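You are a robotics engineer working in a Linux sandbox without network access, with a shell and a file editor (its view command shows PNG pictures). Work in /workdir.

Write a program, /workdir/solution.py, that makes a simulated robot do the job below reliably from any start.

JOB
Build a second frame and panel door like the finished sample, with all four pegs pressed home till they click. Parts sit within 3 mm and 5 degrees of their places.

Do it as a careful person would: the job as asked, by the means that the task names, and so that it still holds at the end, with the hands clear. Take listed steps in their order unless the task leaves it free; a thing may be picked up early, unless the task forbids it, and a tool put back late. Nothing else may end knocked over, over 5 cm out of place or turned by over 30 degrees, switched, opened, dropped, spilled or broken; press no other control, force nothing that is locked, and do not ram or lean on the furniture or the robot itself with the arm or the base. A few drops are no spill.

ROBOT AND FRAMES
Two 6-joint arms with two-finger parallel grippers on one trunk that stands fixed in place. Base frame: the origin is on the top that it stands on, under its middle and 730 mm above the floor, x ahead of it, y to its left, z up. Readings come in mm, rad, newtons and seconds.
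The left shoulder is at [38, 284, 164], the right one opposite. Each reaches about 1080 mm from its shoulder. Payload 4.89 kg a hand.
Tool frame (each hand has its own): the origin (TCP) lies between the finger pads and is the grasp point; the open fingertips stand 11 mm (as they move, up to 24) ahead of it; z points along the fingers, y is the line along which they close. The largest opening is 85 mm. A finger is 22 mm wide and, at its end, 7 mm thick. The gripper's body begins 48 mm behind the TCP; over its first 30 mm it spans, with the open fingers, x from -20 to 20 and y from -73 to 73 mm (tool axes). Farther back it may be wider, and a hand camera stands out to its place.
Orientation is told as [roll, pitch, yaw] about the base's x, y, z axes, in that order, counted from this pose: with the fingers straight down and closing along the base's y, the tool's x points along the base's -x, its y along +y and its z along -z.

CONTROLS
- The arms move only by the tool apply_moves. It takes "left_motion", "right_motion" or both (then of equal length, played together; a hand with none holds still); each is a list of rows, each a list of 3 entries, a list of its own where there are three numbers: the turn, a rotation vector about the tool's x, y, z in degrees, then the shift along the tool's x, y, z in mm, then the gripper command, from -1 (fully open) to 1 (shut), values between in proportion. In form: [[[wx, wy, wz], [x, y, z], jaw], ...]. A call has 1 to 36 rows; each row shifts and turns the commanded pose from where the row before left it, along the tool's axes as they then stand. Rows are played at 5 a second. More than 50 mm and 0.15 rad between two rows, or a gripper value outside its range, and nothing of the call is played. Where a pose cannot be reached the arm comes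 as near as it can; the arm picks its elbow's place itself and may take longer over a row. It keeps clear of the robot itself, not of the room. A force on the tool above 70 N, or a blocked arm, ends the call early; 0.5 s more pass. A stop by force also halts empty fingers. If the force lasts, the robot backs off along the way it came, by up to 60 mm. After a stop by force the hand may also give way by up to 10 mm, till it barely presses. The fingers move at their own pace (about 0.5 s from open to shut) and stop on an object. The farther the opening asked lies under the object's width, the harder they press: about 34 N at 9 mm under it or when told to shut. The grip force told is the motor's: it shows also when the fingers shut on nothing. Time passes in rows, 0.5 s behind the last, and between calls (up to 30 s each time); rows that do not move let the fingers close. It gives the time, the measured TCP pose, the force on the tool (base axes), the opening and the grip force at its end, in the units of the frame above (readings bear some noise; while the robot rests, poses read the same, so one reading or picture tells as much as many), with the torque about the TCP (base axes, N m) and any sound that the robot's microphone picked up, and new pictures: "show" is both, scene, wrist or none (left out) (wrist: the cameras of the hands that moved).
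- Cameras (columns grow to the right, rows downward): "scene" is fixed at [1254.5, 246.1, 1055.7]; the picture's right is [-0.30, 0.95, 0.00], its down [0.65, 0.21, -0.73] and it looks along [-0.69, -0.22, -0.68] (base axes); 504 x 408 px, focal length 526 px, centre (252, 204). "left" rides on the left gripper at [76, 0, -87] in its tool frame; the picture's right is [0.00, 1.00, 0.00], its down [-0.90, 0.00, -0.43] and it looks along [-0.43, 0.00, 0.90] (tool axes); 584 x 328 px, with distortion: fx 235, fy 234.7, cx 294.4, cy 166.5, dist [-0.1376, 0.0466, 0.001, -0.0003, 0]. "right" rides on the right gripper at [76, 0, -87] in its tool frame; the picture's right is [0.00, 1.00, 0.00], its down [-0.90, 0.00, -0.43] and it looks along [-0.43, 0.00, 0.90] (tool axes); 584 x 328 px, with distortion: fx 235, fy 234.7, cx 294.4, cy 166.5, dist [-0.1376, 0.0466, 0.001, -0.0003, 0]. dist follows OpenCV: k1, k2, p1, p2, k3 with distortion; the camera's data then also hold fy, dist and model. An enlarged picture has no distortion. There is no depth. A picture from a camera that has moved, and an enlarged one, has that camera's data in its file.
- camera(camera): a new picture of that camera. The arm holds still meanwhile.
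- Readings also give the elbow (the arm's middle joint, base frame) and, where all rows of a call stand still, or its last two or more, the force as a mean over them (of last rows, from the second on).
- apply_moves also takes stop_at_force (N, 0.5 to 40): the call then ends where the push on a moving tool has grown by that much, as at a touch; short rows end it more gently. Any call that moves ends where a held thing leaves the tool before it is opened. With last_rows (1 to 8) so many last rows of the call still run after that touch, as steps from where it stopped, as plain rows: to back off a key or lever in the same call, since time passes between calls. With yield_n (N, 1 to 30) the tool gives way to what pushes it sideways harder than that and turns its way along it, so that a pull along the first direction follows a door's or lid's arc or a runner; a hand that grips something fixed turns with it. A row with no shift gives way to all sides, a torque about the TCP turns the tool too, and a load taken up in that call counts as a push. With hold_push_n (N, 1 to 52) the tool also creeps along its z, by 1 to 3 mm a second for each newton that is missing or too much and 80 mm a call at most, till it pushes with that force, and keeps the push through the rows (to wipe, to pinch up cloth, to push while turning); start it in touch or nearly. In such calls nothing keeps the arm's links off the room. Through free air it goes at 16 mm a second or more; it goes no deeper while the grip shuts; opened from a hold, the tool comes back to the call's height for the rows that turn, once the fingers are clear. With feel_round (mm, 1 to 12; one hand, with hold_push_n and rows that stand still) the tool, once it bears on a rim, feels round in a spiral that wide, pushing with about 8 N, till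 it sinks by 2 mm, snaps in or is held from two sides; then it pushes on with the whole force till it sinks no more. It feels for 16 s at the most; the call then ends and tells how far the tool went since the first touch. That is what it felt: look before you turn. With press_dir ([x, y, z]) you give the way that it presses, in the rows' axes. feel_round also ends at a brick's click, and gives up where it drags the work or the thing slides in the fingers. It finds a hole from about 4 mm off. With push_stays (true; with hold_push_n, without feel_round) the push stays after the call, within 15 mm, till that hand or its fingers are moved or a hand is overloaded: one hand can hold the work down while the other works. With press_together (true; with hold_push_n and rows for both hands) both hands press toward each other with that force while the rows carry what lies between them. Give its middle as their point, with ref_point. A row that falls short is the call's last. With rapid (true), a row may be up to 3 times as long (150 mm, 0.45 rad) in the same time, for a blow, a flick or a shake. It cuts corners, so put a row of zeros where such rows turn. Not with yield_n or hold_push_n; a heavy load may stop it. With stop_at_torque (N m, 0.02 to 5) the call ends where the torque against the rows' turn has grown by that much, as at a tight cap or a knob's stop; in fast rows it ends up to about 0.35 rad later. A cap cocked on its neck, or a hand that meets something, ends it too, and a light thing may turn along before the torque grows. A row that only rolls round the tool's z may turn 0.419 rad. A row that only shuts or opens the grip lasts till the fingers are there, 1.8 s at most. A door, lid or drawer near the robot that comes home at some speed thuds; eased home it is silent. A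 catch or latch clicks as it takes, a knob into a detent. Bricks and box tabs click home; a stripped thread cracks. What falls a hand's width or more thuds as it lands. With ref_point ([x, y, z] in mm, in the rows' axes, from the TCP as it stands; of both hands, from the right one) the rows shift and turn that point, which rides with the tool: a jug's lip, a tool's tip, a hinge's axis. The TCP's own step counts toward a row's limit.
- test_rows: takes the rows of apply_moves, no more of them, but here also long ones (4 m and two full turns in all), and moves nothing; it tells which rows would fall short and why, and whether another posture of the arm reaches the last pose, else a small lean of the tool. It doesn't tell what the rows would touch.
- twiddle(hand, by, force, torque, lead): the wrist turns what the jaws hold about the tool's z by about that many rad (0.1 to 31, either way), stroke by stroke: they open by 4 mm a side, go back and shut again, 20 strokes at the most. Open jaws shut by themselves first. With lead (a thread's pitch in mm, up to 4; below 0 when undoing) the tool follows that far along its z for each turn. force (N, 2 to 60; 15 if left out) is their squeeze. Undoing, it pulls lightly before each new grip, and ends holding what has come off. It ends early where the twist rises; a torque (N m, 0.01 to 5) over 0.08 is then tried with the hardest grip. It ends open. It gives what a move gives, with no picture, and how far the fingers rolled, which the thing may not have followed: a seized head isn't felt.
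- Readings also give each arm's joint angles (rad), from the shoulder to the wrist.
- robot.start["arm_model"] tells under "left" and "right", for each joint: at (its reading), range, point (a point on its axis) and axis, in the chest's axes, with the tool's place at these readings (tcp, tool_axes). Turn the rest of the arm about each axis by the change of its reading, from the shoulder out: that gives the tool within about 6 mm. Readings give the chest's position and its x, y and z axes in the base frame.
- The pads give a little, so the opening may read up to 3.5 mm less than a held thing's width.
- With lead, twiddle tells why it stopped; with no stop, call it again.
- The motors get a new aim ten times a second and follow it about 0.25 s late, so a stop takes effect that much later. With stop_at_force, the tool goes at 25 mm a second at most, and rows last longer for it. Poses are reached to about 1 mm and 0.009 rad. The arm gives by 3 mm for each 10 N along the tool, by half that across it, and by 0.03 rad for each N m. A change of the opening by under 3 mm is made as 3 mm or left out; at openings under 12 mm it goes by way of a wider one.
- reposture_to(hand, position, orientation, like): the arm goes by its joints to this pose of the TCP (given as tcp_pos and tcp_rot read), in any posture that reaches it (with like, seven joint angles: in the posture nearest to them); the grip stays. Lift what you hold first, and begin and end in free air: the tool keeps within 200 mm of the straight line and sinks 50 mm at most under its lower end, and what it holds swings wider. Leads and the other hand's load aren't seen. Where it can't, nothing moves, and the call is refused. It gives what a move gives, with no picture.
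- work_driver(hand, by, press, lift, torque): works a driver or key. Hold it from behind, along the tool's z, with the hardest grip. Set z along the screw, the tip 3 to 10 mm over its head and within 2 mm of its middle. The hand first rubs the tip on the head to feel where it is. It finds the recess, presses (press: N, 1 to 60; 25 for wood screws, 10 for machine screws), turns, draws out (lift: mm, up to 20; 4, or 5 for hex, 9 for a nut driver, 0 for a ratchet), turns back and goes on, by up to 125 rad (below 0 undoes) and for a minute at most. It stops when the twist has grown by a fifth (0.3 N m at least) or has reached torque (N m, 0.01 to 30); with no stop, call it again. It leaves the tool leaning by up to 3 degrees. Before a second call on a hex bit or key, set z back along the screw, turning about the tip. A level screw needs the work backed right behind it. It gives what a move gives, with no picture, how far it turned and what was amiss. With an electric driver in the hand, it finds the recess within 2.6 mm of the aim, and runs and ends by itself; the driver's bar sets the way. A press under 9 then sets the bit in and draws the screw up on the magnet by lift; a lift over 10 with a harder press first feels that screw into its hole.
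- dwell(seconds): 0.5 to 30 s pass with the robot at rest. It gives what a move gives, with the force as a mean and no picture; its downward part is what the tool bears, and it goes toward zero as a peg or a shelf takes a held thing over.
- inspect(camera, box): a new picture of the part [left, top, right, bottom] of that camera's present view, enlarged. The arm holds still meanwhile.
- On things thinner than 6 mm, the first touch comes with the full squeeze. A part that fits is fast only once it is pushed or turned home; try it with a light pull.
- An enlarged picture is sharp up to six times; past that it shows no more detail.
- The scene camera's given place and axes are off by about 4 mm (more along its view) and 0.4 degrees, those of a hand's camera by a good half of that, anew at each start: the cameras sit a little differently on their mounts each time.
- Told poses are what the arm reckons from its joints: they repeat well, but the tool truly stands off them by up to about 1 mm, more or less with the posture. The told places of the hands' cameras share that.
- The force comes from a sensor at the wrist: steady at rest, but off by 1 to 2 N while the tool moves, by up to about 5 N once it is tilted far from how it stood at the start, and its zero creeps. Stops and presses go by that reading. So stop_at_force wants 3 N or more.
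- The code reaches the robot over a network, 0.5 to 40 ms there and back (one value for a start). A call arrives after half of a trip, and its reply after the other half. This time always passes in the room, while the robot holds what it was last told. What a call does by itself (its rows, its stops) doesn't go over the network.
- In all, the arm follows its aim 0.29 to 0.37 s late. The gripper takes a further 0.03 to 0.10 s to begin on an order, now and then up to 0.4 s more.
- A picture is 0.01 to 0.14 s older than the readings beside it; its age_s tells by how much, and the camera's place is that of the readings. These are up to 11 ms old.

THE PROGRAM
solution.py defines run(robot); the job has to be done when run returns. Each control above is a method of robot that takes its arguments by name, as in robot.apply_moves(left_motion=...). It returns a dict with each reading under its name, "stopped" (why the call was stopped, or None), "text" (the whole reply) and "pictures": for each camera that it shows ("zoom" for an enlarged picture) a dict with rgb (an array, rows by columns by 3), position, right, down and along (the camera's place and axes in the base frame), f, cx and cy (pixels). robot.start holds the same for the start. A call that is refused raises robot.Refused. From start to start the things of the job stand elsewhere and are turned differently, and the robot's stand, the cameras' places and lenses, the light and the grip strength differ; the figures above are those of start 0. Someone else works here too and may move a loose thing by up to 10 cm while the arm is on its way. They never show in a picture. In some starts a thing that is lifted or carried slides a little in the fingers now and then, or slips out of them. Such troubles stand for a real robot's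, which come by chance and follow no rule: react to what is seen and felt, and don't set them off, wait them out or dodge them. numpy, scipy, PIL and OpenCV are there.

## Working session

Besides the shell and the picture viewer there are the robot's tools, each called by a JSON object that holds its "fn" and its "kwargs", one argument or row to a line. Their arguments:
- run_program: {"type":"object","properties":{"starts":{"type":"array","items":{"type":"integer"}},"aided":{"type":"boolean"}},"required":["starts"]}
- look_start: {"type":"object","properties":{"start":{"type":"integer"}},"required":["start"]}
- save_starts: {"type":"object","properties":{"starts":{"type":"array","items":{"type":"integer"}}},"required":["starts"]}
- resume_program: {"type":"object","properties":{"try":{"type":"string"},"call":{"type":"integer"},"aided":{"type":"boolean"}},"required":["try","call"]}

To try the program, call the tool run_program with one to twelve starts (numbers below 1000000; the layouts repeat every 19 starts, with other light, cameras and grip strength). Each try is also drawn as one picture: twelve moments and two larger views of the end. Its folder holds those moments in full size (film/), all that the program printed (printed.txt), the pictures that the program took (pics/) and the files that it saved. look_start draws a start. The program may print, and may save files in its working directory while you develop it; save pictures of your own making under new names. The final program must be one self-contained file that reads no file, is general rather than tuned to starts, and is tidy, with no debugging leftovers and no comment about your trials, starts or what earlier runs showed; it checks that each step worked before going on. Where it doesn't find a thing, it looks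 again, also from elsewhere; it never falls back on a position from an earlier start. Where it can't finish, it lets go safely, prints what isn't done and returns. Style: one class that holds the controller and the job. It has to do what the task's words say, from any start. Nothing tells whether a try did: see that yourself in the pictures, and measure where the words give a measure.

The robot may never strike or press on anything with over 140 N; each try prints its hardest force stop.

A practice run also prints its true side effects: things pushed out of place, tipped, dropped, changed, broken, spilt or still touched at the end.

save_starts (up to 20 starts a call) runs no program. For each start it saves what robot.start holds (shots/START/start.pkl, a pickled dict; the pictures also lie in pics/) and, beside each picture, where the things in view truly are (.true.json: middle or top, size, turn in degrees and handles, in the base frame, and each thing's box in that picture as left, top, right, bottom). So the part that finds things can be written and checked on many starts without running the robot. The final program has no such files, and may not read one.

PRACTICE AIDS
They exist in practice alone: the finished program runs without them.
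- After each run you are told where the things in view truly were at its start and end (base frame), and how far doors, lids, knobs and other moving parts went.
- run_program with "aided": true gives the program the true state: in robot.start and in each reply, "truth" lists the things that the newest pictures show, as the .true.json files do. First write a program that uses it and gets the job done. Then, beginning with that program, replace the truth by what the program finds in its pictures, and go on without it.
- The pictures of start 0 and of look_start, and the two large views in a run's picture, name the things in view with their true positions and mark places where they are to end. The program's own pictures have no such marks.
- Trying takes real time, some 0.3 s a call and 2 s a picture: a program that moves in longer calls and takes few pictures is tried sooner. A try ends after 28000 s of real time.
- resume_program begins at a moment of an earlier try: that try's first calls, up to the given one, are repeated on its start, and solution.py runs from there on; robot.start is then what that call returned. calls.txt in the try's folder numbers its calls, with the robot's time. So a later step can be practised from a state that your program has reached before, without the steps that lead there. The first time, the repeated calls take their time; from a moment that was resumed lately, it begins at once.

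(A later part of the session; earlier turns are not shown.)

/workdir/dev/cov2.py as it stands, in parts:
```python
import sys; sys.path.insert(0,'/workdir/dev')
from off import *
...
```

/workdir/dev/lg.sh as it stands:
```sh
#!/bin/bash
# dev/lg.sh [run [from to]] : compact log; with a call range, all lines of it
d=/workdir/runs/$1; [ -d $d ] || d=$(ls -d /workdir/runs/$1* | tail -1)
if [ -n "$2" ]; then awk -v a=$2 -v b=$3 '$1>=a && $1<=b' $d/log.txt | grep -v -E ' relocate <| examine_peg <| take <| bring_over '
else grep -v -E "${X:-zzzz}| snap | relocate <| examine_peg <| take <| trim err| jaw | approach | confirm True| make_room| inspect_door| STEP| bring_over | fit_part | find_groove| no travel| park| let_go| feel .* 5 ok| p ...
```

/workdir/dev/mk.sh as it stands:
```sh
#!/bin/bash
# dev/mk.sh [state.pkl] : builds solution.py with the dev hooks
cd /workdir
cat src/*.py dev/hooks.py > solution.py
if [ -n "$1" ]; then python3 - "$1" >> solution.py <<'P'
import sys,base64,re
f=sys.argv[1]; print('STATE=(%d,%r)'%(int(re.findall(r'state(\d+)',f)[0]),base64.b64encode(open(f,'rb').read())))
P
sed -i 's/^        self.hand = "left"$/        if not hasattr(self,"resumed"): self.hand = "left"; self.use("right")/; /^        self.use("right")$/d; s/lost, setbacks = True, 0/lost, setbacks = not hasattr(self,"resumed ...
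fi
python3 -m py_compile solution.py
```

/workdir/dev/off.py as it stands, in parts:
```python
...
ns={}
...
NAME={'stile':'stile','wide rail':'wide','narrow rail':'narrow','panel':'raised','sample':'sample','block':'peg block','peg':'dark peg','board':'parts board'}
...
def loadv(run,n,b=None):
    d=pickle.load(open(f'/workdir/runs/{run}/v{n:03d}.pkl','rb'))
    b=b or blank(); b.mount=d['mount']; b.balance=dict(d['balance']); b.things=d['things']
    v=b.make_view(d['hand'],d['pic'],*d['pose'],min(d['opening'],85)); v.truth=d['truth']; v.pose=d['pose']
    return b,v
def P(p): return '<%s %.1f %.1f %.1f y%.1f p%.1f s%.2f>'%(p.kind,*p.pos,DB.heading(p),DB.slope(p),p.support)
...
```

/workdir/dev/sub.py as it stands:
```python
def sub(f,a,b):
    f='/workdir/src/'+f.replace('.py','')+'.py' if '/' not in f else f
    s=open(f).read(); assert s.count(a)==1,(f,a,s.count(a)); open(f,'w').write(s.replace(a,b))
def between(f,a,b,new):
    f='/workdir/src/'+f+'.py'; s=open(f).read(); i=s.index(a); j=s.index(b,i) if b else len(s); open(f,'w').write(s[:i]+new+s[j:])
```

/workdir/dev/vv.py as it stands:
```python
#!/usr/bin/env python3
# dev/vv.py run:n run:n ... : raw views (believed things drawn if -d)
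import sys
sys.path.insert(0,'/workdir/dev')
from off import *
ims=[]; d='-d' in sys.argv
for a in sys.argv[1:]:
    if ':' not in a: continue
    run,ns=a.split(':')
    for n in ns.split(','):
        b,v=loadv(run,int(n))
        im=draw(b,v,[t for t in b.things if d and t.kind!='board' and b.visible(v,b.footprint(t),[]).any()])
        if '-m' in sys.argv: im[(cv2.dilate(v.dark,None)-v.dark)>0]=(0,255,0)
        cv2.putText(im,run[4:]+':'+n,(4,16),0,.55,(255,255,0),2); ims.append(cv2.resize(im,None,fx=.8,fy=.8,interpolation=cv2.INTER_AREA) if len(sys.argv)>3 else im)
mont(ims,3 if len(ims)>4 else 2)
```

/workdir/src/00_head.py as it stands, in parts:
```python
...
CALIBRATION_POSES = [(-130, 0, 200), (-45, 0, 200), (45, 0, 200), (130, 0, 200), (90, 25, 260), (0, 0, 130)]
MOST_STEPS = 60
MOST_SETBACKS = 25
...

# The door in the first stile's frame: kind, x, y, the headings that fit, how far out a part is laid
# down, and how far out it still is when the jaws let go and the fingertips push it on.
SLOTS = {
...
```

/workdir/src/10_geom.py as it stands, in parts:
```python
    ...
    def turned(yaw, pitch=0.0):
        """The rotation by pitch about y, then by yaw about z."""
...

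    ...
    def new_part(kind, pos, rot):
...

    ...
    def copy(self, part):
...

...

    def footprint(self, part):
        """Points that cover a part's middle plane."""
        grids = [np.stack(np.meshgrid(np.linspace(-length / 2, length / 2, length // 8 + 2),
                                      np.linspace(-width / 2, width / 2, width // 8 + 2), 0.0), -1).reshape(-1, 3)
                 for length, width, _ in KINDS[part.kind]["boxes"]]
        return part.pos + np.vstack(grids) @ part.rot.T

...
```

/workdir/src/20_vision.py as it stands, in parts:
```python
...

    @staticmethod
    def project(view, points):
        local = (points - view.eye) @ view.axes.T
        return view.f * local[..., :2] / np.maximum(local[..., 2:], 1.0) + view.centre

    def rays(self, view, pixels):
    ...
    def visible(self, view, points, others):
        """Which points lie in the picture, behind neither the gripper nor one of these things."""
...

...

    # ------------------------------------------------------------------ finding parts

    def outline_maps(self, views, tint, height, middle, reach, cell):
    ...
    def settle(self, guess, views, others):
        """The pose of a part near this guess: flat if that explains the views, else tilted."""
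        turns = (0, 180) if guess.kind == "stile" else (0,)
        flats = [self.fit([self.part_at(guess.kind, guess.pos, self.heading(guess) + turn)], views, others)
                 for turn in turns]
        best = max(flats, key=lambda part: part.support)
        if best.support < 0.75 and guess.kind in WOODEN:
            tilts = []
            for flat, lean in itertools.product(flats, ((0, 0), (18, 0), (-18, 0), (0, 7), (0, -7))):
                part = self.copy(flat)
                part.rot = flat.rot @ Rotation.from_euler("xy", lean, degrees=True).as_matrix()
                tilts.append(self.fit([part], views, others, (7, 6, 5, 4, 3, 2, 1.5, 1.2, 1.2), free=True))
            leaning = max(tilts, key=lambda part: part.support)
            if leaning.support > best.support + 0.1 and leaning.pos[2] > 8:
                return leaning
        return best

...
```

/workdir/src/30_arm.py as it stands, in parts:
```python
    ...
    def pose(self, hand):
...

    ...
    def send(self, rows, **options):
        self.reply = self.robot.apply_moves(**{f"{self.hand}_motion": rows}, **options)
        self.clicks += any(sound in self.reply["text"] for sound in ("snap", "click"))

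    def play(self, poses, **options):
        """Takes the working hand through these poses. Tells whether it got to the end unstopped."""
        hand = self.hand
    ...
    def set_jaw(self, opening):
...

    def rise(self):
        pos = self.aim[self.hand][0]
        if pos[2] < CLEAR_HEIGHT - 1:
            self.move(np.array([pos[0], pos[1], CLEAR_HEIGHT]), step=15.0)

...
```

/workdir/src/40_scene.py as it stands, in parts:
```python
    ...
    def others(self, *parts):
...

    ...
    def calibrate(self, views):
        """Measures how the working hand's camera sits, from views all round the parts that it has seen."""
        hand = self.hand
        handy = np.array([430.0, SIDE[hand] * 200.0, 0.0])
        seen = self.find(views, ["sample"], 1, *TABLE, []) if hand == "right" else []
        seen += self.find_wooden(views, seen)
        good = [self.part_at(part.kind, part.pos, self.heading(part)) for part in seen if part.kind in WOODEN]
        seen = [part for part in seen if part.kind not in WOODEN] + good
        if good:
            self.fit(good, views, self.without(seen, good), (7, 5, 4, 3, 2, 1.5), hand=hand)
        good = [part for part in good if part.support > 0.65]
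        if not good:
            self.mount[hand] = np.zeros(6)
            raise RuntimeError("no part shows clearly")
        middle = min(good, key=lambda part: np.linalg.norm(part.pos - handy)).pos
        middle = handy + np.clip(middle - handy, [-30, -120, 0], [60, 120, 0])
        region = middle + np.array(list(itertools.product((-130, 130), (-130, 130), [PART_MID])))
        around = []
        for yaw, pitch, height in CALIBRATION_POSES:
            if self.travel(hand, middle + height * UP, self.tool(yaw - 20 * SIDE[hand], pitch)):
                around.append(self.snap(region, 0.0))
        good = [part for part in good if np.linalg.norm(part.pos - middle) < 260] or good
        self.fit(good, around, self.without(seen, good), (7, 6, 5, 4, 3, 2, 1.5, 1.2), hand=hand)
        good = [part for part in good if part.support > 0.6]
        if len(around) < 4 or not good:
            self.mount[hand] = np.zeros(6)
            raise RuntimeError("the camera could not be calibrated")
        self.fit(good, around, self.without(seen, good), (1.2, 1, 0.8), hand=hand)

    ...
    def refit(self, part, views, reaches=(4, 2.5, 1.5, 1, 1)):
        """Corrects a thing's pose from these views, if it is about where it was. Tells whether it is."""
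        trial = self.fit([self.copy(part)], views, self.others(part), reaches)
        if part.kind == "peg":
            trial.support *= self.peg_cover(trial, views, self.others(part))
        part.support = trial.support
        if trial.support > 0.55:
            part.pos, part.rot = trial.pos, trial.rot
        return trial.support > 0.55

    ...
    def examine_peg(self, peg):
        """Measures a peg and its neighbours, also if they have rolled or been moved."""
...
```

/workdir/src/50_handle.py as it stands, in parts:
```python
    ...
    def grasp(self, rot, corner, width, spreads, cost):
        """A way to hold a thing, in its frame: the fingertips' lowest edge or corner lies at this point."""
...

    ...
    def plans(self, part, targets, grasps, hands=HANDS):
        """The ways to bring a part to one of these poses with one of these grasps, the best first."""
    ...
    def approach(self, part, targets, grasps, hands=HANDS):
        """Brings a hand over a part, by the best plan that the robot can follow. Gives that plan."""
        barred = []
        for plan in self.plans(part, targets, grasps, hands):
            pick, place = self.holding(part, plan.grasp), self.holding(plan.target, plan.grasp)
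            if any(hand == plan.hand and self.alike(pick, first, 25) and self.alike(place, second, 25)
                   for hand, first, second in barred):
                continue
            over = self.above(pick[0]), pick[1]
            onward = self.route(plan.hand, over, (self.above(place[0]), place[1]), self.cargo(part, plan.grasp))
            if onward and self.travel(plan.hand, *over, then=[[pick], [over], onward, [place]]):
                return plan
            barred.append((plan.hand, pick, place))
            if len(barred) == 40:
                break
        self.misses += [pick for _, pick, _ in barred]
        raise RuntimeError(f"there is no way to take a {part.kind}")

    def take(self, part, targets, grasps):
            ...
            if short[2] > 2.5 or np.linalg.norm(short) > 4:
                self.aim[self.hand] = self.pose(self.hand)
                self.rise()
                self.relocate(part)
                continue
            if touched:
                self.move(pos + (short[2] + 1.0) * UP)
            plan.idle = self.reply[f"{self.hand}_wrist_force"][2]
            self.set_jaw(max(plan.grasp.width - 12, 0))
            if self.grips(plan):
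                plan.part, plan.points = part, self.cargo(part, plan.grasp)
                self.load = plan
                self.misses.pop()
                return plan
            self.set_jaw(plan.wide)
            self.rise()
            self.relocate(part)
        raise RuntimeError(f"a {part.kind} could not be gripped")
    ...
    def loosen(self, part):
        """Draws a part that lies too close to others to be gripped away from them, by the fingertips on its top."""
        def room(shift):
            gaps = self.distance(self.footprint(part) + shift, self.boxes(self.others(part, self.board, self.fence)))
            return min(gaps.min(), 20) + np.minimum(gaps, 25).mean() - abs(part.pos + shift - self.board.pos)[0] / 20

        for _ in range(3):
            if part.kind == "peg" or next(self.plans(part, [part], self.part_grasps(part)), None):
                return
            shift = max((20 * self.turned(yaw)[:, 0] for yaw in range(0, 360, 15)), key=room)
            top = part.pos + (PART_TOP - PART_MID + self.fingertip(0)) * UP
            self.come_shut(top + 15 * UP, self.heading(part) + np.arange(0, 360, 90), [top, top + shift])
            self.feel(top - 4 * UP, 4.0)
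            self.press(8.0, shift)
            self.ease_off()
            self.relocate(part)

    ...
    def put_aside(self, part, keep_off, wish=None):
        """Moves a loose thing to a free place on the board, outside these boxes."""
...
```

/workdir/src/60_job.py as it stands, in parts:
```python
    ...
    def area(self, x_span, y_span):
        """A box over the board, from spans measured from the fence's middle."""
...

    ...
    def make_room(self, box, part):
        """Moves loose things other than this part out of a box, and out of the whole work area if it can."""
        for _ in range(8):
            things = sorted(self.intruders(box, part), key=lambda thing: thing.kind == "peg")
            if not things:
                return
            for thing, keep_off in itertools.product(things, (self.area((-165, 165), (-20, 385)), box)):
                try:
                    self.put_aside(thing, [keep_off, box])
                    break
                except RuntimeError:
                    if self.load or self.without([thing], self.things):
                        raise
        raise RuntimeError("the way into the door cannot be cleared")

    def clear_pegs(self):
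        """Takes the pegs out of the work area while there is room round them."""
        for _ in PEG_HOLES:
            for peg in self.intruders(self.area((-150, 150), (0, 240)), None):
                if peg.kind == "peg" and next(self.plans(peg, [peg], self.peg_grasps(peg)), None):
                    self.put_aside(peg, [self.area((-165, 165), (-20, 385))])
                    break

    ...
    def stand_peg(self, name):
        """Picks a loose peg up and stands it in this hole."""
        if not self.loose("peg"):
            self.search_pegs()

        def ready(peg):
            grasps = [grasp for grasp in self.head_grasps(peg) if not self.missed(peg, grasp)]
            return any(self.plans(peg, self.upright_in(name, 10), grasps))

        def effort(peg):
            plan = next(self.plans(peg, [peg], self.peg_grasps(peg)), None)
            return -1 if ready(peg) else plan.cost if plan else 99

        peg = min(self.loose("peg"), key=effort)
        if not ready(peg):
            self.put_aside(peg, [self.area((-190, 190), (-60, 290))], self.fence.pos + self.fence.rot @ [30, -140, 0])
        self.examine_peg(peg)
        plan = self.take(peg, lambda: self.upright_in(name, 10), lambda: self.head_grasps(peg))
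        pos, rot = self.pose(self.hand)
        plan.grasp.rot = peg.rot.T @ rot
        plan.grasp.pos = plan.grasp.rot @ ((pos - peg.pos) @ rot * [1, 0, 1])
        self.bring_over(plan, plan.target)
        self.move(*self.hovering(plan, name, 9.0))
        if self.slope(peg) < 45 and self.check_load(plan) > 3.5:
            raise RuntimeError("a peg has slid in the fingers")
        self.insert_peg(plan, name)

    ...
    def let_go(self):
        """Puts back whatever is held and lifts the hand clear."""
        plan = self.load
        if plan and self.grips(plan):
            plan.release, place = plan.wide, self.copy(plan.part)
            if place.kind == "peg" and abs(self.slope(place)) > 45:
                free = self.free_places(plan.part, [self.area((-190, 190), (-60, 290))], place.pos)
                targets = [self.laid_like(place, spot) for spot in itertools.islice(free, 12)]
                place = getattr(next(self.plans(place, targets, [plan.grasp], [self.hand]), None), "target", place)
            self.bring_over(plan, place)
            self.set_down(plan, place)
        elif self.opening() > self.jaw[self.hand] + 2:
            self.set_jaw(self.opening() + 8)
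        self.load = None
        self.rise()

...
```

{"fn": "resume_program", "kwargs": {
  "try": "035_start10",
  "call": 300,
  "aided": true
}}

```text
start 10: the program ran to its end; ended at 807 s after 421 calls; force stops 2, the hardest at 70 N; side effects: pdoor rail0 is still touched; picture: runs/036_start10/film.png
truly, at the start (base frame, mm): door stile middle [426.0, 484.0, 22.0], turned 90.0 degrees; narrow door rail middle [402.0, -172.0, 22.0], turned 90.0 degrees; wide door rail middle [480.0, -172.0, 22.0], turned 90.0 degrees; wide door rail middle [324.0, -172.0, 22.0], turned -90.0 degrees; raised panel middle [378.0, 348.0, 22.0], turned -146.0 degrees; raised panel middle [289.0, 160.0, 22.0], turned -94.0 degrees; dark peg middle [275.0, -72.0, 15.0], turned -116.0 degrees; dark peg middle [219.0, -34.0, 15.0], turned 127.0 degrees; dark peg middle [287.0, 43.0, 15.0], turned 132.0 degrees; door stile middle [444.0, 107.0, 22.0], turned -155.0 degrees; panel door parts board middle [360.0, 0.0, 8.0], turned 90.0 degrees
truly, at the end (base frame, mm): door stile middle [426.0, 484.0, 22.0], turned 90.0 degrees; narrow door rail middle [362.0, 73.0, 22.0], turned 90.0 degrees; wide door rail middle [246.0, 131.0, 22.0], turned -91.0 degrees; wide door rail middle [476.0, 74.0, 22.0], turned 90.0 degrees; raised panel middle [378.0, 348.0, 22.0], turned -146.0 degrees; raised panel middle [313.0, -180.0, 22.0], turned -91.0 degrees; dark peg middle [275.0, -72.0, 15.0], turned -116.0 degrees; dark peg middle [196.0, -105.0, 15.0], turned 113.0 degrees; door stile middle [362.0, -18.0, 22.0], turned 90.0 degrees; panel door parts board middle [360.0, 0.0, 8.0], turned 90.0 degrees; peg block middle [232.0, -172.0, 20.0],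 turned 90.0 degrees
first [248.0, 80.8, 38.5] 44.9 [-0.7, -1.0, -0.9] 34.4 stopped in row 1 (left hand): the force on the tool passed its limit at 70 N (the readings are from after the stop); the commanded pose is now the measured one ['stops so far: 1, the hardest at 70 N']
 [247.5, 80.8, 39.1] 44.9 [-1.0, -0.3, -0.3] 0.1 stopped in row 1 (left hand): the force on the tool passed its limit at 70 N (the readings are from after the stop); the commanded pose is now the measured one ['stops so far: 2, the hardest at 70 N']
mode 0 stops 1
mode 1 stops 0
```

```bash
cd /workdir && cat > solution.py <<'P'
import numpy as np
def run(robot):
    J=lambda w:1-2*w/85
    Z=[0,0,0]
    rng=np.random.default_rng(1)
    off=0; n=[0,0]
    for i in range(400):
        mode=(i+1)%2
        if i:
            new=rng.uniform(-1.2,1.2)
            robot.apply_moves(left_motion=[[Z,Z,J(67)],[Z,[0.17,new-off,0],J(67)]]); off=new
        r=robot.apply_moves(left_motion=[[Z,Z,J(46.5)]]*mode+[[Z,Z,J(33)]])
        if r['stopped'] or i<2:
            n[mode]+=bool(r['stopped']); print(i,mode,r['left_tcp_pos'],r['left_opening'],r['left_gripper_force'],(r['stopped'] or '')[:90])
    robot.apply_moves(left_motion=[[Z,Z,J(67)]])
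    print(n)
P
```

```text
(no output)
```

{"fn": "resume_program", "kwargs": {
  "try": "035_start10",
  "call": 300,
  "aided": true
}}

```text
start 10: the program ran to its end; ended at 1398 s after 800 calls; force stops 4, the hardest at 70 N; side effects: none; picture: runs/037_start10/film.png
truly, at the start (base frame, mm): door stile middle [426.0, 484.0, 22.0], turned 90.0 degrees; narrow door rail middle [402.0, -172.0, 22.0], turned 90.0 degrees; wide door rail middle [480.0, -172.0, 22.0], turned 90.0 degrees; wide door rail middle [324.0, -172.0, 22.0], turned -90.0 degrees; raised panel middle [378.0, 348.0, 22.0], turned -146.0 degrees; raised panel middle [289.0, 160.0, 22.0], turned -94.0 degrees; dark peg middle [275.0, -72.0, 15.0], turned -116.0 degrees; dark peg middle [219.0, -34.0, 15.0], turned 127.0 degrees; dark peg middle [287.0, 43.0, 15.0], turned 132.0 degrees; door stile middle [444.0, 107.0, 22.0], turned -155.0 degrees; panel door parts board middle [360.0, 0.0, 8.0], turned 90.0 degrees
truly, at the end (base frame, mm): door stile middle [426.0, 484.0, 22.0], turned 90.0 degrees; narrow door rail middle [362.0, 73.0, 22.0], turned 90.0 degrees; wide door rail middle [246.0, 123.0, 22.0], turned -90.0 degrees; wide door rail middle [476.0, 74.0, 22.0], turned 90.0 degrees; raised panel middle [378.0, 348.0, 22.0], turned -146.0 degrees; raised panel middle [313.0, -180.0, 22.0], turned -91.0 degrees; dark peg middle [275.0, -72.0, 15.0], turned -116.0 degrees; dark peg middle [196.0, -105.0, 15.0], turned 113.0 degrees; door stile middle [362.0, -18.0, 22.0], turned 90.0 degrees; panel door parts board middle [360.0, 0.0, 8.0], turned 90.0 degrees; peg block middle [232.0, -172.0, 20.0], turned 90.0 degrees; split spindle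 middle [236.0, 585.0, 82.0], turned 90.0 degrees; spindle block middle [210.0, 585.0, 11.0], turned 90.0 degrees; split spindle middle [184.0, 585.0, 82.0], turned -170.0 degrees
0 1 [248.1, 80.7, 38.2] 44.9 34.4 
1 0 [247.7, 81.0, 38.8] 44.9 34.8 
61 0 [246.1, 93.3, 39.0] 44.9 34.7 stopped in row 1 (left hand): the force on the tool passed its limit at 70 N (the readings
167 0 [246.7, 114.2, 38.9] 44.9 35.2 stopped in row 1 (left hand): the force on the tool passed its limit at 70 N (the readings
175 0 [246.2, 115.3, 39.3] 44.9 34.6 stopped in row 1 (left hand): the force on the tool passed its limit at 70 N (the readings
177 0 [245.4, 115.8, 39.1] 44.9 35.5 stopped in row 1 (left hand): the force on the tool passed its limit at 70 N (the readings
[4, 0]
```

```bash
cd /workdir && cat > /tmp/e2.py <<'P'
import sys; sys.path.insert(0,'/workdir/dev')
from sub import *
sub('30_arm','''        self.clicks += any(sound in self.reply["text"] for sound in ("snap", "click"))
''','''        self.clicks += any(sound in self.reply["text"] for sound in ("snap", "click"))
        if self.reply["stopped"]:
            self.aim[self.hand] = self.pose(self.hand)
''')
sub('30_arm','''        hand = self.hand
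        self.parked.discard(hand)
        rows = self.rows(poses + poses[-1:])
        for first in range(0, len(rows), 36):
            self.send(rows[first:first + 36], **options)
            if self.reply["stopped"]:
                self.aim[hand] = self.pose(hand)
                return False
        self.aim[hand] = poses[-1]
''','''        self.parked.discard(self.hand)
        rows = self.rows(poses + poses[-1:])
        for first in range(0, len(rows), 36):
            self.send(rows[first:first + 36], **options)
            if self.reply["stopped"]:
                return False
        self.aim[self.hand] = poses[-1]
''')
sub('30_arm','''    def rise(self):''','''    def close_on(self, width):
        """Grips a thing of this width. The jaws halt just short of a broad one, so that they do not strike it."""
        if width > 20:
            self.set_jaw(width + 1.5)
        self.set_jaw(max(width - 12, 0))
        if self.reply["stopped"]:
            self.set_jaw(self.jaw[self.hand])

    def rise(self):''')
sub('50_handle','''            self.set_jaw(max(plan.grasp.width - 12, 0))
''','''            self.close_on(plan.grasp.width)
''')
P
python3 /tmp/e2.py; W=170 dev/lg.sh 035_start20 715 790 | grep -v -E " snap | trim" | head -60
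```

```text
715 stand_peg (second stile 0)
715 put_aside <peg 240.9 -260.0 12.2 y166.8 t29.1 s0.72> (([360.7 66.1 13.5] R(-0.2,-180.0) [190.0 175.0 60.0])) [390.0 -189.0 13.5]
715 park
723 examined <peg 237.6 -258.6 15.8 y-14.3 t3.0 s0.82> d[-1.4 -0.6 0.8] y-121
723 carry <peg 237.6 -258.6 15.8 y-14.3 t3.0 s0.82> (<peg 389.8 -186.8 16.3 y-180.0 t3.0>)
725 approach <plan left g[0.0 -5.9 19.6] w33 wide45 rel45 c7.9> [237.1 -264.6 95.0] R(-94.3,0.0)
726 confirm True <peg 237.9 -258.2 15.8 y-17.0 t3.0 s0.73> d[-1.1 -0.2 0.8] y-121
728 confirm True <peg 238.4 -257.4 15.8 y-21.8 t3.0 s0.71> d[-0.6 0.6 0.8] y-121
732 feel [237.2 -263.3 35.4] 5 ok [0.6 -0.3 0.4] F [-0.2 0.5 -0.4]
733 jaw 21.00 33.3 F [-0.3, 0.6, -0.1]
738 feel [388.8 -180.9 36.2] 5 ok [0.3 -0.2 -0.3] F [0.0 0.3 0.1]
739 jaw 45.00 45.1 F [-0.1, 0.4, 0.1]
741 confirm True <peg 390.1 -187.1 16.3 y177.1 t3.0 s0.86> d[-0.9 -1.1 1.3] y82
747 examined <peg 389.9 -187.2 15.8 y5.0 t3.0 s0.93> d[-1.1 -1.2 0.8] y82
747 !! there is no way to take a peg
747 let_go
747 survey
759 park
773 <sample 347.1 -408.6 y0.1> 
773 <block 231.2 -172.3 20.0 y-90.1 s1.00> 
773 <stile 360.5 -18.7 y-0.2 s0.94> d[-0.5 -0.7 0.0] y90
773 <stile 360.7 164.4 y179.6 s1.00> d[-0.3 -0.6 0.0] y-90
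773 <narrow rail 360.7 73.8 y-90.0 s1.00> d[-0.3 0.8 0.0] y90
773 <wide rail 474.0 72.6 y90.0 s1.00> d[-1.0 -0.4 0.0] y90
773 <wide rail 247.6 73.4 y-90.0 s1.00> d[-0.4 0.4 0.0] y-90
773 <panel 415.7 72.4 y-90.2 s1.00> d[-1.3 -0.6 -0.0] y-90
773 <panel 305.7 73.2 y-90.3 s1.00> d[-0.3 -0.8 -0.0] y-90
773 <board 359.8 -1.8 5.5 y0.0> 
773 <fence 360.4 -48.9 13.5 y-0.2 s1.00> 
773 <peg 247.6 157.9 30.4 y0.0 t90.0 s0.77> d[-0.4 1.9 0.4] y-15
773 <peg 474.8 -10.5 30.7 y180.0 t90.0 s1.00> d[83.8 175.5 15.7] y82
773 <peg 247.3 -9.2 30.9 y150.0 t90.0 s1.00> d[-0.7 0.8 0.9] y136
773 <peg 390.7 -186.7 15.8 y4.9 t3.0 s0.92> d[-0.3 -0.7 0.8] y82
773 === STEP, state saved
773 inspect_door
776 door first :<stile 360.6 -18.1 y-0.0 s0.94>d[-0.4 -0.1 0.0] y90 middle:[0.4 0.2] far ra:[-0.7 1.1] near r:[0.0 0.3] far pa:[-0.1 0.4] near p:[0.2 0.9] second:[0.2 0.0
776 stand_peg (second stile 0)
776 put_aside <peg 390.7 -186.7 15.8 y4.9 t3.0 s0.92> (([360.4 66.8 13.5] R(-0.1,-180.0) [190.0 175.0 60.0])) [390.1 -188.3 13.5]
782 examined <peg 389.8 -185.6 15.8 y5.0 t3.0 s1.00> d[-1.2 0.4 0.8] y82
782 carry <peg 389.8 -185.6 15.8 y5.0 t3.0 s1.00> (<peg 389.8 -186.8 16.3 y-180.0 t3.0>)
784 approach <plan right g[-8.1 0.0 20.7] w10 wide24 rel24 c2.6> [382.9 -186.2 95.0] R(5.0,-0.0)
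785 confirm True <peg 390.2 -185.9 15.8 y5.0 t3.0 s1.00> d[-0.8 0.1 0.8] y82
787 confirm True <peg 390.2 -185.7 15.8 y5.0 t3.0 s1.00> d[-0.8 0.3 0.8] y82
```

```bash
cd /workdir && W=170 dev/lg.sh 035_start21 | awk '$1>=470 && $1<=680' | cut -c1-170 | head -70
```

```text
472 load slid 1.02
480 door first :<stile 360.0 -17.6 y0.2 s0.88>d[1.0 0.4 0.0] y90 middle:[0.7 6.5] near r:[0.1 0.7] far ra:[0.1 0.5] far pa:[-0.2 1.4]
480 misfit near panel [181.3 1.1]
480 slide <panel 303.2 255.0 21.4 y89.9 t0.4 s0.96> near panel
495 feel [304.4 161.4 47.9] 7 STOP [0.3 131.1 0.0] F [0.1 0.2 0.3]
498 feel [304.4 161.4 47.9] 7 ok [1.1 -1.1 -0.2] F [-0.6 1.2 0.4]
500 misfit near panel [41.1 0.2]
500 shove <panel 304.4 114.8 y90.2 s0.90> near panel 0.00 7.00
505 feel [304.3 160.8 38.4] 7 ok [0.1 0.0 -0.0] F [0.2 0.7 0.0]
510 door first :<stile 360.1 -17.6 y0.2 s0.92>d[0.1 0.4 0.0] y90 middle:[0.7 6.5] near r:[0.4 1.3] far ra:[0.3 1.7] far pa:[-0.1 1.6]
510 misfit near panel [0.4 1.3]
510 choose (second stile <stile 294.3 490.0 y-89.9 s0.90>)
510 misfit second stile [460.5 271.7]
510 carry <stile 294.3 490.0 y-89.9 s0.90> (<stile 359.4 207.4 y-179.8>)
524 load slid 3.33 [-15.2 0.9 19.9] R(-180.0,-25.1)
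526 feel [374.6 206.5 42.2] 5 STOP [0.9 0.8 0.8] F [0.3 0.1 1.6]
538 !! a narrow rail is not where it was seen
538 survey
564 <sample 349.4 -408.6 y0.4> 
564 <block 232.4 -171.5 20.0 y-90.0 s0.88> 
564 <stile 360.5 -17.4 y0.2 s0.92> d[0.5 0.6 0.0] y90
564 <narrow rail 356.7 74.5 y-87.8 s0.39> d[-3.3 1.5 0.0] y90
564 <wide rail 247.2 73.7 y-90.3 s0.99> d[0.2 -0.3 -0.0] y-90
564 <wide rail 474.0 74.3 y89.7 s1.00> d[1.0 1.3 0.0] y90
564 <panel 416.1 73.7 y-90.5 s1.00> d[0.1 0.7 -0.0] y89
564 <panel 305.5 73.9 y90.3 s1.00> d[0.5 -0.1 -0.0] y-90
564 <board 361.0 0.9 5.5 y0.2 s0.98> 
564 <fence 358.5 -47.5 13.5 y0.1 s0.84> 
564 <stile 360.6 205.7 24.9 y-179.4 t0.9 s0.86> d[0.6 -1.3 2.9] y-90
564 <peg 200.8 -231.5 11.0 y79.3 t33.0 s0.78> d[-74.2 8.5 -4.0] y-145
564 <peg 150.8 -290.7 4.8 y154.3 t3.0 s0.96> d[0.8 0.3 -0.2] y78
564 <peg 272.6 -178.1 21.1 y-31.8 t-21.4 s0.76> d[2.6 -1.1 6.1] y-138
564 <peg 276.5 -240.2 15.8 y-68.2 t3.0 s0.97> d[1.5 -0.2 0.8] y-145
564 choose (second stile <stile 360.6 205.7 24.9 y-179.4 t0.9 s0.86>)
564 misfit second stile [41.1 1.9]
564 carry <stile 360.6 205.7 24.9 y-179.4 t0.9 s0.86> (<stile 359.9 207.6 y-179.8>)
577 load slid 2.48
579 feel [377.0 207.4 43.5] 5 STOP [0.9 -0.2 2.3] F [0.8 0.0 -0.8]
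585 door first :<stile 359.4 -19.4 y0.3 s0.85>d[-0.6 -1.4 0.0] y90 middle:[2.5 5.3] near r:[0.5 1.6] far ra:[-0.2 2.1] far pa:[-0.4 2.4] near p:[0.3 1.6]
585 misfit second stile [44.0 4.1]
585 tenons [1.6 -5.3 2.1]
585 slide <narrow rail 356.7 74.5 y-87.8 s0.50> middle rail
602 door first :<stile 359.5 -19.4 y0.3 s0.86>d[-0.5 -1.4 0.0] y90 middle:[0.2 1.5] near r:[0.5 1.5] far ra:[-0.0 2.3] far pa:[-0.3 2.4] near p:[0.4 1.4]
602 tenons [1.5 1.3 2.3]
602 slide <wide rail 473.8 72.7 y89.8 s1.00> far rail
616 feel [472.6 164.9 42.5] 7 ok [-0.0 1.9 0.2] F [1.4 6.0 0.5]
621 door first :<stile 359.4 -19.6 y0.3 s0.86>d[-0.6 -1.6 0.0] y90 middle:[0.2 1.6] near r:[0.4 1.6] far ra:[-0.0 0.7] far pa:[-0.5 0.8] near p:[0.4 1.5]
621 tenons [1.6 1.3 0.7]
621 slide <stile 361.8 206.5 y179.9 s0.96> second stile
621 tenons [1.6 1.3 0.7]
636 feel [417.9 178.9 48.0] 7 ok [0.2 -0.3 0.2] F [0.3 -0.2 0.4]
638 misfit second stile [15.1 4.6]
638 shove <stile 363.0 178.5 y-179.7 s0.58> second stile 0.00 14.00
643 feel [362.9 191.2 38.4] 14 STOP [-0.7 6.9 0.5] F [0.9 1.6 0.2]
645 shove <stile 363.1 164.3 y-179.7 s0.58> second stile -90.00 10.00
652 feel [272.9 190.6 38.4] 10 STOP [0.8 8.0 -0.8] F [0.8 0.9 -0.3]
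654 shove <stile 363.1 165.5 y-179.7 s0.58> second stile 90.00 10.00
659 feel [452.9 191.9 38.4] 10 STOP [-0.8 6.5 -0.6] F [0.6 0.7 0.6]
664 door first :<stile 360.4 -17.5 y0.1 s0.92>d[0.4 0.5 0.0] y90 middle:[-2.2 0.2] near r:[-1.9 0.2] far ra:[-2.2 0.4] far pa:[-0.7 0.6] near p:[-0.1 0.9]
664 misfit second stile [0.2 0.3]
667 door first :<stile 360.0 -17.6 y0.2 s0.92>d[-0.0 0.4 0.0] y90 middle:[-1.8 0.4] near r:[-1.7 0.3] far ra:[-1.9 0.2] far pa:[-0.6 0.3] near p:[0.1 1.2] second:[0.4 0.7
667 stand_peg (first stile 0)
673 examined <peg 270.4 -176.8 15.8 y144.8 t3.0 s1.00> d[0.4 0.2 0.8] y-138
673 carry <peg 270.4 -176.8 15.8 y144.8 t3.0 s1.00> (<peg 388.0 -188.9 16.3 y-179.7 t3.0>)
```

```bash
cd /workdir && W=170 dev/lg.sh 035_start21 | awk '$1>=100 && $1<=480' | grep -E "door first|narrow|!!|middle" | cut -c1-170 | head -40
```

```text
127 choose (middle rail <narrow rail 405.3 -173.7 y-89.8 s0.94>)
127 misfit middle rail [-245.9 44.8]
127 carry <narrow rail 405.3 -173.7 y-89.8 s0.94> (<narrow rail 358.7 108.9 y90.4> <narrow rail 358.7 108.9 y-89.6>)
138 !! a move was stopped: stopped in row 5 (left hand): the held thing left the tool; the commanded pose is now the measured one
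164 <narrow rail 403.1 -172.0 y-91.6 s0.78> d[0.1 0.0 0.0] y87
164 choose (middle rail <narrow rail 403.1 -172.0 y-91.6 s0.78>)
164 misfit middle rail [-244.1 45.7]
164 carry <narrow rail 403.1 -172.0 y-91.6 s0.78> (<narrow rail 358.7 108.9 y90.4> <narrow rail 358.7 108.9 y-89.6>)
186 door first :<stile 359.6 -20.1 y0.9 s0.51>d[-0.4 -2.1 0.0] y90
186 misfit middle rail [37.0 1.3]
186 slide <narrow rail 358.9 108.4 y-89.4 s1.00> middle rail
222 door first :<stile 359.6 -20.1 y0.9 s0.48>d[2.6 -2.1 0.0] y90
222 misfit middle rail [36.5 0.9]
222 slide <narrow rail 357.3 107.9 y-89.1 s1.00> middle rail
253 door first :<stile 359.6 -20.1 y0.9 s0.47>d[2.6 -2.1 0.0] y90
253 misfit middle rail [37.1 1.2]
253 slide <narrow rail 357.3 108.5 y-88.9 s1.00> middle rail
274 door first :<stile 360.1 -18.0 y0.4 s0.83>d[1.1 0.0 0.0] y90
274 misfit middle rail [0.6 1.0]
324 door first :<stile 359.8 -17.4 y0.1 s0.91>d[0.8 0.6 0.0] y90 middle:[0.3 1.8]
342 door first :<stile 359.7 -17.2 y0.2 s0.88>d[0.7 0.8 0.0] y90 middle:[-0.0 1.5]
389 door first :<stile 360.0 -17.7 y0.2 s0.91>d[1.0 0.3 0.0] y90 middle:[0.2 1.5] near r:[-0.1 0.4]
409 door first :<stile 360.0 -17.1 y0.1 s0.89>d[1.0 0.9 0.0] y90 middle:[-0.2 2.2] near r:[-0.5 0.9]
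430 door first :<stile 360.0 -17.6 y0.1 s0.92>d[1.0 0.4 0.0] y90 middle:[0.4 1.7] near r:[0.1 1.0] far ra:[0.4 0.6]
458 door first :<stile 359.8 -17.6 y0.2 s0.89>d[0.8 0.4 0.0] y90 middle:[0.7 6.5] near r:[0.0 0.6] far ra:[0.1 0.6]
480 door first :<stile 360.0 -17.6 y0.2 s0.88>d[1.0 0.4 0.0] y90 middle:[0.7 6.5] near r:[0.1 0.7] far ra:[0.1 0.5] far pa:[-0.2 1.4]
```

```bash
cd /workdir && grep -E "snap" runs/035_start21/log.txt | awk '$1==186||$1==222||$1==274||$1==458||$1==480||$1==510' ; W=170 dev/lg.sh 035_start21 | awk '$1>=60 && $1<=127' | grep -v '^[0-9]* <' | cut -c1-150 | head -30
```

```text
 186   225        snap 49 right eye [359.7 99.4 351.8] f325
 222   275        snap 53 right eye [360.1 105.0 351.8] f328
 274   335        snap 61 right eye [358.7 102.1 352.3] f328
 458   517        snap 100 right eye [360.9 102.5 351.6] f327
 480   535        snap 105 right eye [360.7 101.7 350.9] f325
 510   581        snap 109 right eye [359.0 102.9 351.7] f326
64 mount left [-1.23  3.75  1.14] [ 0.466 -0.026 -0.076]
67 door
67 clear_pegs
67 choose (first stile <stile 348.2 -17.8 25.9 y0.6 t0.3 s0.88>)
67 misfit first stile [2.8 0.7]
67 carry <stile 348.2 -17.8 25.9 y0.6 t0.3 s0.88> (<stile 360.6 -13.1 y0.4>)
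87 relocated <stile 348.7 -12.8 y0.3 s0.94> d[0.7 0.2 0.0] y90
100 load slid 6.91 [0.6 0.9 15.2] R(-180.0,-1.7)
102 feel [361.2 -12.3 37.5] 5 STOP [-0.5 0.3 2.6] F [0.0 0.3 -0.9]
108 door
108 misfit first stile [7.9 1.9]
108 slide <stile 359.8 -13.0 y0.8 s0.86> first stile
122 feel [360.9 -21.5 40.1] 7 STOP [-0.5 2.8 0.1] F [0.3 1.5 0.4]
127 door
127 misfit first stile [0.5 0.1]
127 choose (middle rail <narrow rail 405.3 -173.7 y-89.8 s0.94>)
127 misfit middle rail [-245.9 44.8]
127 carry <narrow rail 405.3 -173.7 y-89.8 s0.94> (<narrow rail 358.7 108.9 y90.4> <narrow rail 358.7 108.9 y-89.6>)
```

```bash
cd /workdir && python3 dev/vv.py -d 035_start21:49,53,100,105; grep mount runs/035_start*/log.txt | cut -c1-140; grep " mount " runs/035_start21/log.txt
```

```text
runs/035_start0/log.txt:  32    40    mount right [-0.48 -1.24  0.61] [ 0.017  0.038 -0.411]
runs/035_start0/log.txt:  64    73    mount left [ 3.71  1.44 -1.08] [ 0.008 -0.041  0.151]
runs/035_start10/log.txt:  32    43    mount right [ 2.26 -1.83  0.74] [-0.01  -0.275 -0.069]
runs/035_start10/log.txt:  64    83    mount left [ 0.54  0.85 -4.23] [ 0.01   0.414 -0.316]
runs/035_start11/log.txt:  32    42    mount right [-0.99  2.89  3.3 ] [-0.238 -0.099 -0.205]
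runs/035_start11/log.txt:  64    75    mount left [ 1.06 -1.08  2.93] [-0.129 -0.215  0.032]
runs/035_start13/log.txt:  32    40    mount right [ 1.97 -0.75 -3.25] [-0.094 -0.22   0.399]
runs/035_start13/log.txt:  64    75    mount left [-1.3   1.92 -0.01] [ 0.31   0.242 -0.011]
runs/035_start20/log.txt:  32    45    mount right [ 0.23 -0.02  2.64] [ 0.072 -0.078 -0.04 ]
runs/035_start20/log.txt:  64    83    mount left [-0.96 -0.49  7.44] [-0.082  0.228  0.287]
runs/035_start21/log.txt:  32    39    mount right [0.03 0.39 0.52] [ 0.014  0.182 -0.321]
runs/035_start21/log.txt:  64    77    mount left [-1.23  3.75  1.14] [ 0.466 -0.026 -0.076]
runs/035_start36/log.txt:  32    44    mount right [ 1.23 -1.68  0.35] [-0.078 -0.01   0.17 ]
runs/035_start36/log.txt:  64    79    mount left [ 0.7  -2.35 -1.  ] [-0.247 -0.028 -0.071]
runs/035_start5/log.txt:  32    41    mount right [-0.7   1.03  1.73] [ 0.077  0.278 -0.348]
runs/035_start5/log.txt:  64    75    mount left [ 2.07  1.01 -1.71] [ 0.229  0.093 -0.061]
  32    39    mount right [0.03 0.39 0.52] [ 0.014  0.182 -0.321]
  64    77    mount left [-1.23  3.75  1.14] [ 0.466 -0.026 -0.076]
```

View /workdir/dev/m.png

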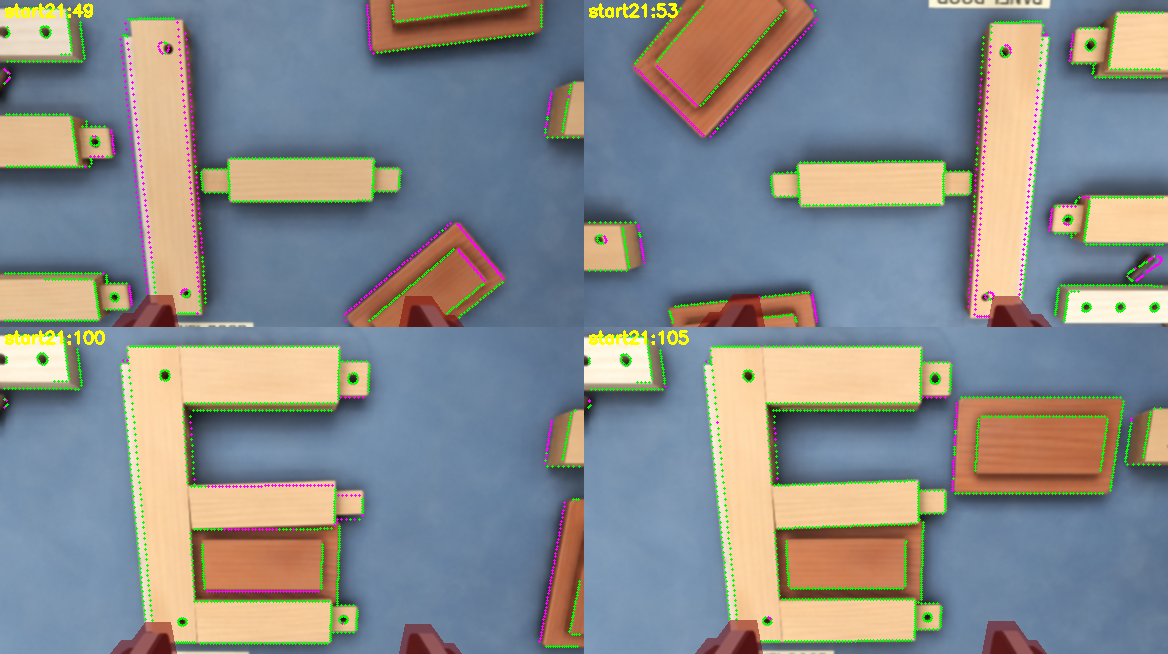

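```bash
cd /workdir && cat dev/off.py | head -60; cat > /tmp/e3.py <<'P'
import sys; sys.path.insert(0,'/workdir/dev')
from sub import *
sub('00_head','''MOST_STEPS''','''NUDGES = [(0, y, yaw) for y in (-3, 0, 3) for yaw in (-2, 0, 2)] + [(-3, 0, 0), (3, 0, 0)]     # x, y and turn
MOST_STEPS''')
sub('20_vision','''    # ------------------------------------------------------------------ finding parts
''','''    def best_fit(self, part, views, others, reaches):
        """A fitted copy of a part. A neighbouring edge can hold a fit back, so a poor one is tried from all round."""
        best = self.fit([self.copy(part)], views, others, reaches)
        for x, y, yaw in NUDGES if 0.15 < best.support < 0.8 and part.kind in WOODEN else ():
            nudged = self.new_part(part.kind, part.pos + part.rot @ [x, y, 0], self.turned(yaw) @ part.rot)
            if self.fit([nudged], views, others, (2.5, 2, 1.5, 1, reaches[-1])).support > best.support + 0.02:
                best = nudged
            if best.support > 0.9:
                break
        return best

    # ------------------------------------------------------------------ finding parts
''')
sub('20_vision','''        best = max(flats, key=lambda part: part.support)
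        if best.support < 0.75''','''        best = max(flats, key=lambda part: part.support)
        if best.support < 0.75:
            best = max((self.best_fit(flat, views, others, (1.2,)) for flat in flats), key=lambda part: part.support)
        if best.support < 0.75''')
sub('40_scene','''        trial = self.fit([self.copy(part)], views, self.others(part), reaches)
''','''        trial = self.best_fit(part, views, self.others(part), reaches)
''')
sub('60_job','''        if not ready(peg):
            self.put_aside(peg, [self.area((-190, 190), (-60, 290))], self.fence.pos + self.fence.rot @ [30, -140, 0])
        self.examine_peg(peg)
''','''        for _ in range(3):
            if not ready(peg):
                self.put_aside(peg, [self.area(*DOOR_SPANS)], self.fence.pos + self.fence.rot @ [30, -140, 0])
            self.examine_peg(peg)
            if ready(peg):
                break
''')
sub('60_job','''[self.area((-190, 190), (-60, 290))], place.pos)''','''[self.area(*DOOR_SPANS)], place.pos)''')
sub('60_job','''(self.area((-165, 165), (-20, 385)), box)''','''(self.area(*WORK_SPANS), box)''')
sub('60_job','''[self.area((-165, 165), (-20, 385))])''','''[self.area(*WORK_SPANS)])''')
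sub('00_head','''
# The door in the first''','''DOOR_SPANS = ((-190, 190), (-60, 290))      # the door and the room round it, from the fence's middle
WORK_SPANS = ((-165, 165), (-20, 385))      # where parts are laid down and slid in

# The door in the first''')
P
python3 /tmp/e3.py; dev/mk.sh
```

```text
import pickle,numpy as np,cv2,glob,time,sys,math
from PIL import Image
ns={}
exec(compile(''.join(open(f).read() for f in sorted(glob.glob('/workdir/src/*.py'))),'all','exec'),ns)
DB=ns['DoorBuilder']; KINDS=ns['KINDS']; UP=ns['UP']
H=('left','right')
def blank():
    b=DB.__new__(DB); b.balance={h:np.zeros(3,np.float32) for h in H}; b.mount={h:np.zeros(6) for h in H}; b.edge_tables={}; b.bias={h:np.zeros(3) for h in H}
    return b
def draw(b,view,parts,sc=1,others=()):
    im=cv2.resize(np.clip(view.rgb,0,255).astype(np.uint8),None,fx=sc,fy=sc,interpolation=cv2.INTER_CUBIC)
    for p in parts:
        P,N,g,c,_=b.edge_hits(p,view,list(parts)+list(others),1.5)
        grain=np.linalg.norm(p.pos-view.eye)/view.f
        for q,gg,cc in zip(b.project(view,P),g,c):
            col=(0,255,0) if cc>.5 and abs(gg)<max(.6,1.3*grain) else (255,0,255)
            cv2.circle(im,tuple(int(round(x)) for x in (q+.5)*sc-.5),1,col,-1)
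    m=cv2.resize(view.clear,None,fx=sc,fy=sc)==0; im[m]=im[m]//2+np.array([60,0,0],np.uint8)
    return im
def mont(ims,cols,name='/workdir/dev/m.png'):
    H=max(i.shape[0] for i in ims);W=max(i.shape[1] for i in ims); rows=-(-len(ims)//cols)
    M=np.zeros((rows*H,cols*W,3),np.uint8)
    for k,i in enumerate(ims): M[k//cols*H:k//cols*H+i.shape[0],k%cols*W:k%cols*W+i.shape[1]]=i
    Image.fromarray(M).save(name)
NAME={'stile':'stile','wide rail':'wide','narrow rail':'narrow','panel':'raised','sample':'sample','block':'peg block','peg':'dark peg','board':'parts board'}
def survey(i):
    b=blank(); D=pickle.load(open(f'/workdir/dev/data/s{i}.pkl','rb'))
    return b,[b.make_view(d['hand'],d['pic'],*d['pose'],85) for d in D]
def loadv(run,n,b=None):
    d=pickle.load(open(f'/workdir/runs/{run}/v{n:03d}.pkl','rb'))
    b=b or blank(); b.mount=d['mount']; b.balance=dict(d['balance']); b.things=d['things']
    v=b.make_view(d['hand'],d['pic'],*d['pose'],min(d['opening'],85)); v.truth=d['truth']; v.pose=d['pose']
    return b,v
def P(p): return '<%s %.1f %.1f %.1f y%.1f p%.1f s%.2f>'%(p.kind,*p.pos,DB.heading(p),DB.slope(p),p.support)
def loads(run,n=None):
    fs=sorted(glob.glob(f'/workdir/runs/{run}/state*.pkl'))
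    f=fs[-1] if n is None else f'/workdir/runs/{run}/state{n:04d}.pkl'
    b=DB.__new__(DB); b.__dict__.update(pickle.load(open(f,'rb'))); b.edge_tables={}
    return b
```

```bash
cd /workdir && cat > dev/reg1.py <<'P'
import sys,re; sys.path.insert(0,'/workdir/dev')
from off import *
rng=np.random.default_rng(0); R=[]
for run in sorted(glob.glob('/workdir/runs/03[45]_*')):
    L=open(run+'/log.txt').read().split('\n')
    ns_=[int(re.search(r'snap (\d+)',a).group(1)) for a,b in zip(L,L[1:]) if ' snap ' in a and ' door ' in b]
    for n in ns_[::3]:
        b,v=loadv(run.split('/')[-1],n)
        for p in b.things:
            if p.kind in ns['WOODEN'] and b.visible(v,b.footprint(p),[]).mean()>.7:
                c=[t for t in v.truth if NAME[p.kind] in t['name']]
                if not c: continue
                t=min(c,key=lambda t:np.linalg.norm(t['centre']-p.pos))
                if np.linalg.norm(t['centre']-p.pos)>8: continue
                for pert in (0,1):
                    q=b.copy(p)
                    if pert: q.pos[:2]+=rng.uniform(-3,3,2); q.rot=b.turned(rng.uniform(-1.5,1.5))@q.rot
                    o=b.fit([b.copy(q)],[v],b.others(p),(4,2.5,1.5,1,1)); w=b.best_fit(q,[v],b.others(p),(4,2.5,1.5,1,1))
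                    R.append((pert,o.support,np.linalg.norm((o.pos-t['centre'])[:2]),w.support,np.linalg.norm((w.pos-t['centre'])[:2])))
                    if R[-1][4]>2.8 and w.support>.55 and not pert: print(run[-11:],n,P(w),t['centre'],np.round(R[-1],2))
R=np.array(R)
for pert in (0,1):
    r=R[R[:,0]==pert]
    print(pert,len(r),'old: sup<.55',(r[:,1]<.55).sum(),'sup<.8',(r[:,1]<.8).sum(),'err>2.5',(r[:,2]>2.5).sum(),'| new',(r[:,3]<.55).sum(),(r[:,3]<.8).sum(),(r[:,4]>2.5).sum())
P
time python3 dev/reg1.py
```

```text
034_start12 103 <wide rail 232.9 75.9 22.0 y-90.2 p-0.0 s0.97> [233.0, 73.0, 22.0] [0.   0.97 2.94 0.97 2.94]
034_start12 168 <wide rail 233.6 76.0 22.0 y-90.2 p-0.0 s1.00> [234.0, 73.0, 22.0] [0. 1. 3. 1. 3.]
034_start18 66 <panel 472.3 362.6 22.0 y56.5 p-0.0 s0.81> [473.0, 366.0, 22.0] [0.   0.57 1.85 0.81 3.43]
/034_start8 57 <panel 337.7 351.8 22.0 y-59.9 p0.0 s0.83> [337.0, 349.0, 22.0] [0.   0.79 2.92 0.83 2.88]
035_start11 50 <narrow rail 356.8 72.2 22.0 y-89.8 p-0.0 s1.00> [359.0, 74.0, 22.0] [0.   1.   2.81 1.   2.81]
035_start20 39 <panel 459.9 358.0 22.0 y-17.4 p-0.0 s0.69> [461.0, 362.0, 22.0] [0.   0.67 2.02 0.69 4.18]
035_start20 54 <panel 460.3 358.1 22.0 y-19.4 p0.0 s0.70> [461.0, 362.0, 22.0] [0.   0.67 2.81 0.7  3.96]
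0 735 old: sup<.55 2 sup<.8 27 err>2.5 8 | new 0 14 11
1 735 old: sup<.55 60 sup<.8 109 err>2.5 76 | new 2 27 39
real	1m0.485s
user	1m0.285s
sys	0m0.192s
```

```bash
cd /workdir && cat src/*.py > solution.py && python3 - <<'P'
import ast,re
s=open('/workdir/solution.py').read(); t=ast.parse(s)
names=[n.name for n in ast.walk(t) if isinstance(n,ast.FunctionDef)]+[x.id for n in t.body if isinstance(n,ast.Assign) for x in n.targets]
for n in names:
    if len(re.findall(r'\b'+n+r'\b',s))<2: print('unused',n)
for f in ast.walk(t):
    if isinstance(f,ast.FunctionDef):
        used={x.id for x in ast.walk(f) if isinstance(x,ast.Name) and isinstance(x.ctx,ast.Load)}
        for a in f.args.args:
            if a.arg not in used: print('arg',f.name,a.arg)
        for x in ast.walk(f):
            if isinstance(x,ast.Name) and isinstance(x.ctx,ast.Store) and x.id not in used and x.id!='_': print('var',f.name,x.id)
for a in set(re.findall(r'\.(\w+)',s)):
    pass
print(len(s.split('\n')))
P
awk 'length>120{print FNR": "length}' solution.py; grep -n "hands=\|HANDS, \|known\[:0\]" solution.py
```

```text
unused run
unused __init__
unused wrap
arg footprint self
1897
899:    def look(self, points, offset, hands=HANDS, border=10.0):
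981:        for hand in sorted(HANDS, key=lambda hand: hand != self.hand):
992:                known += self.find(views, [kind], 1, *TABLE, known[:0])
1065:        return [self.look(patch, sides[first], HANDS, 16.0), self.look(patch, sides[second], [self.hand], 16.0)]
1245:    def plans(self, part, targets, grasps, hands=HANDS):
1285:    def approach(self, part, targets, grasps, hands=HANDS):
```

```bash
cd /workdir && cat > /tmp/e4.py <<'P'
import sys; sys.path.insert(0,'/workdir/dev')
from sub import *
sub('10_geom','''    @staticmethod
    def wrap(angle, period=360.0):
        return (angle + period / 2) % period - period / 2

''','')
sub('10_geom','''    def footprint(self, part):''','''    @staticmethod
    def footprint(part):''')
sub('40_scene','known[:0]','[]')
sub('50_handle','def approach(self, part, targets, grasps, hands=HANDS):','def approach(self, part, targets, grasps):')
sub('50_handle','for plan in self.plans(part, targets, grasps, hands):','for plan in self.plans(part, targets, grasps):')
P
python3 /tmp/e4.py; dev/mk.sh
```

```text
(no output)
```

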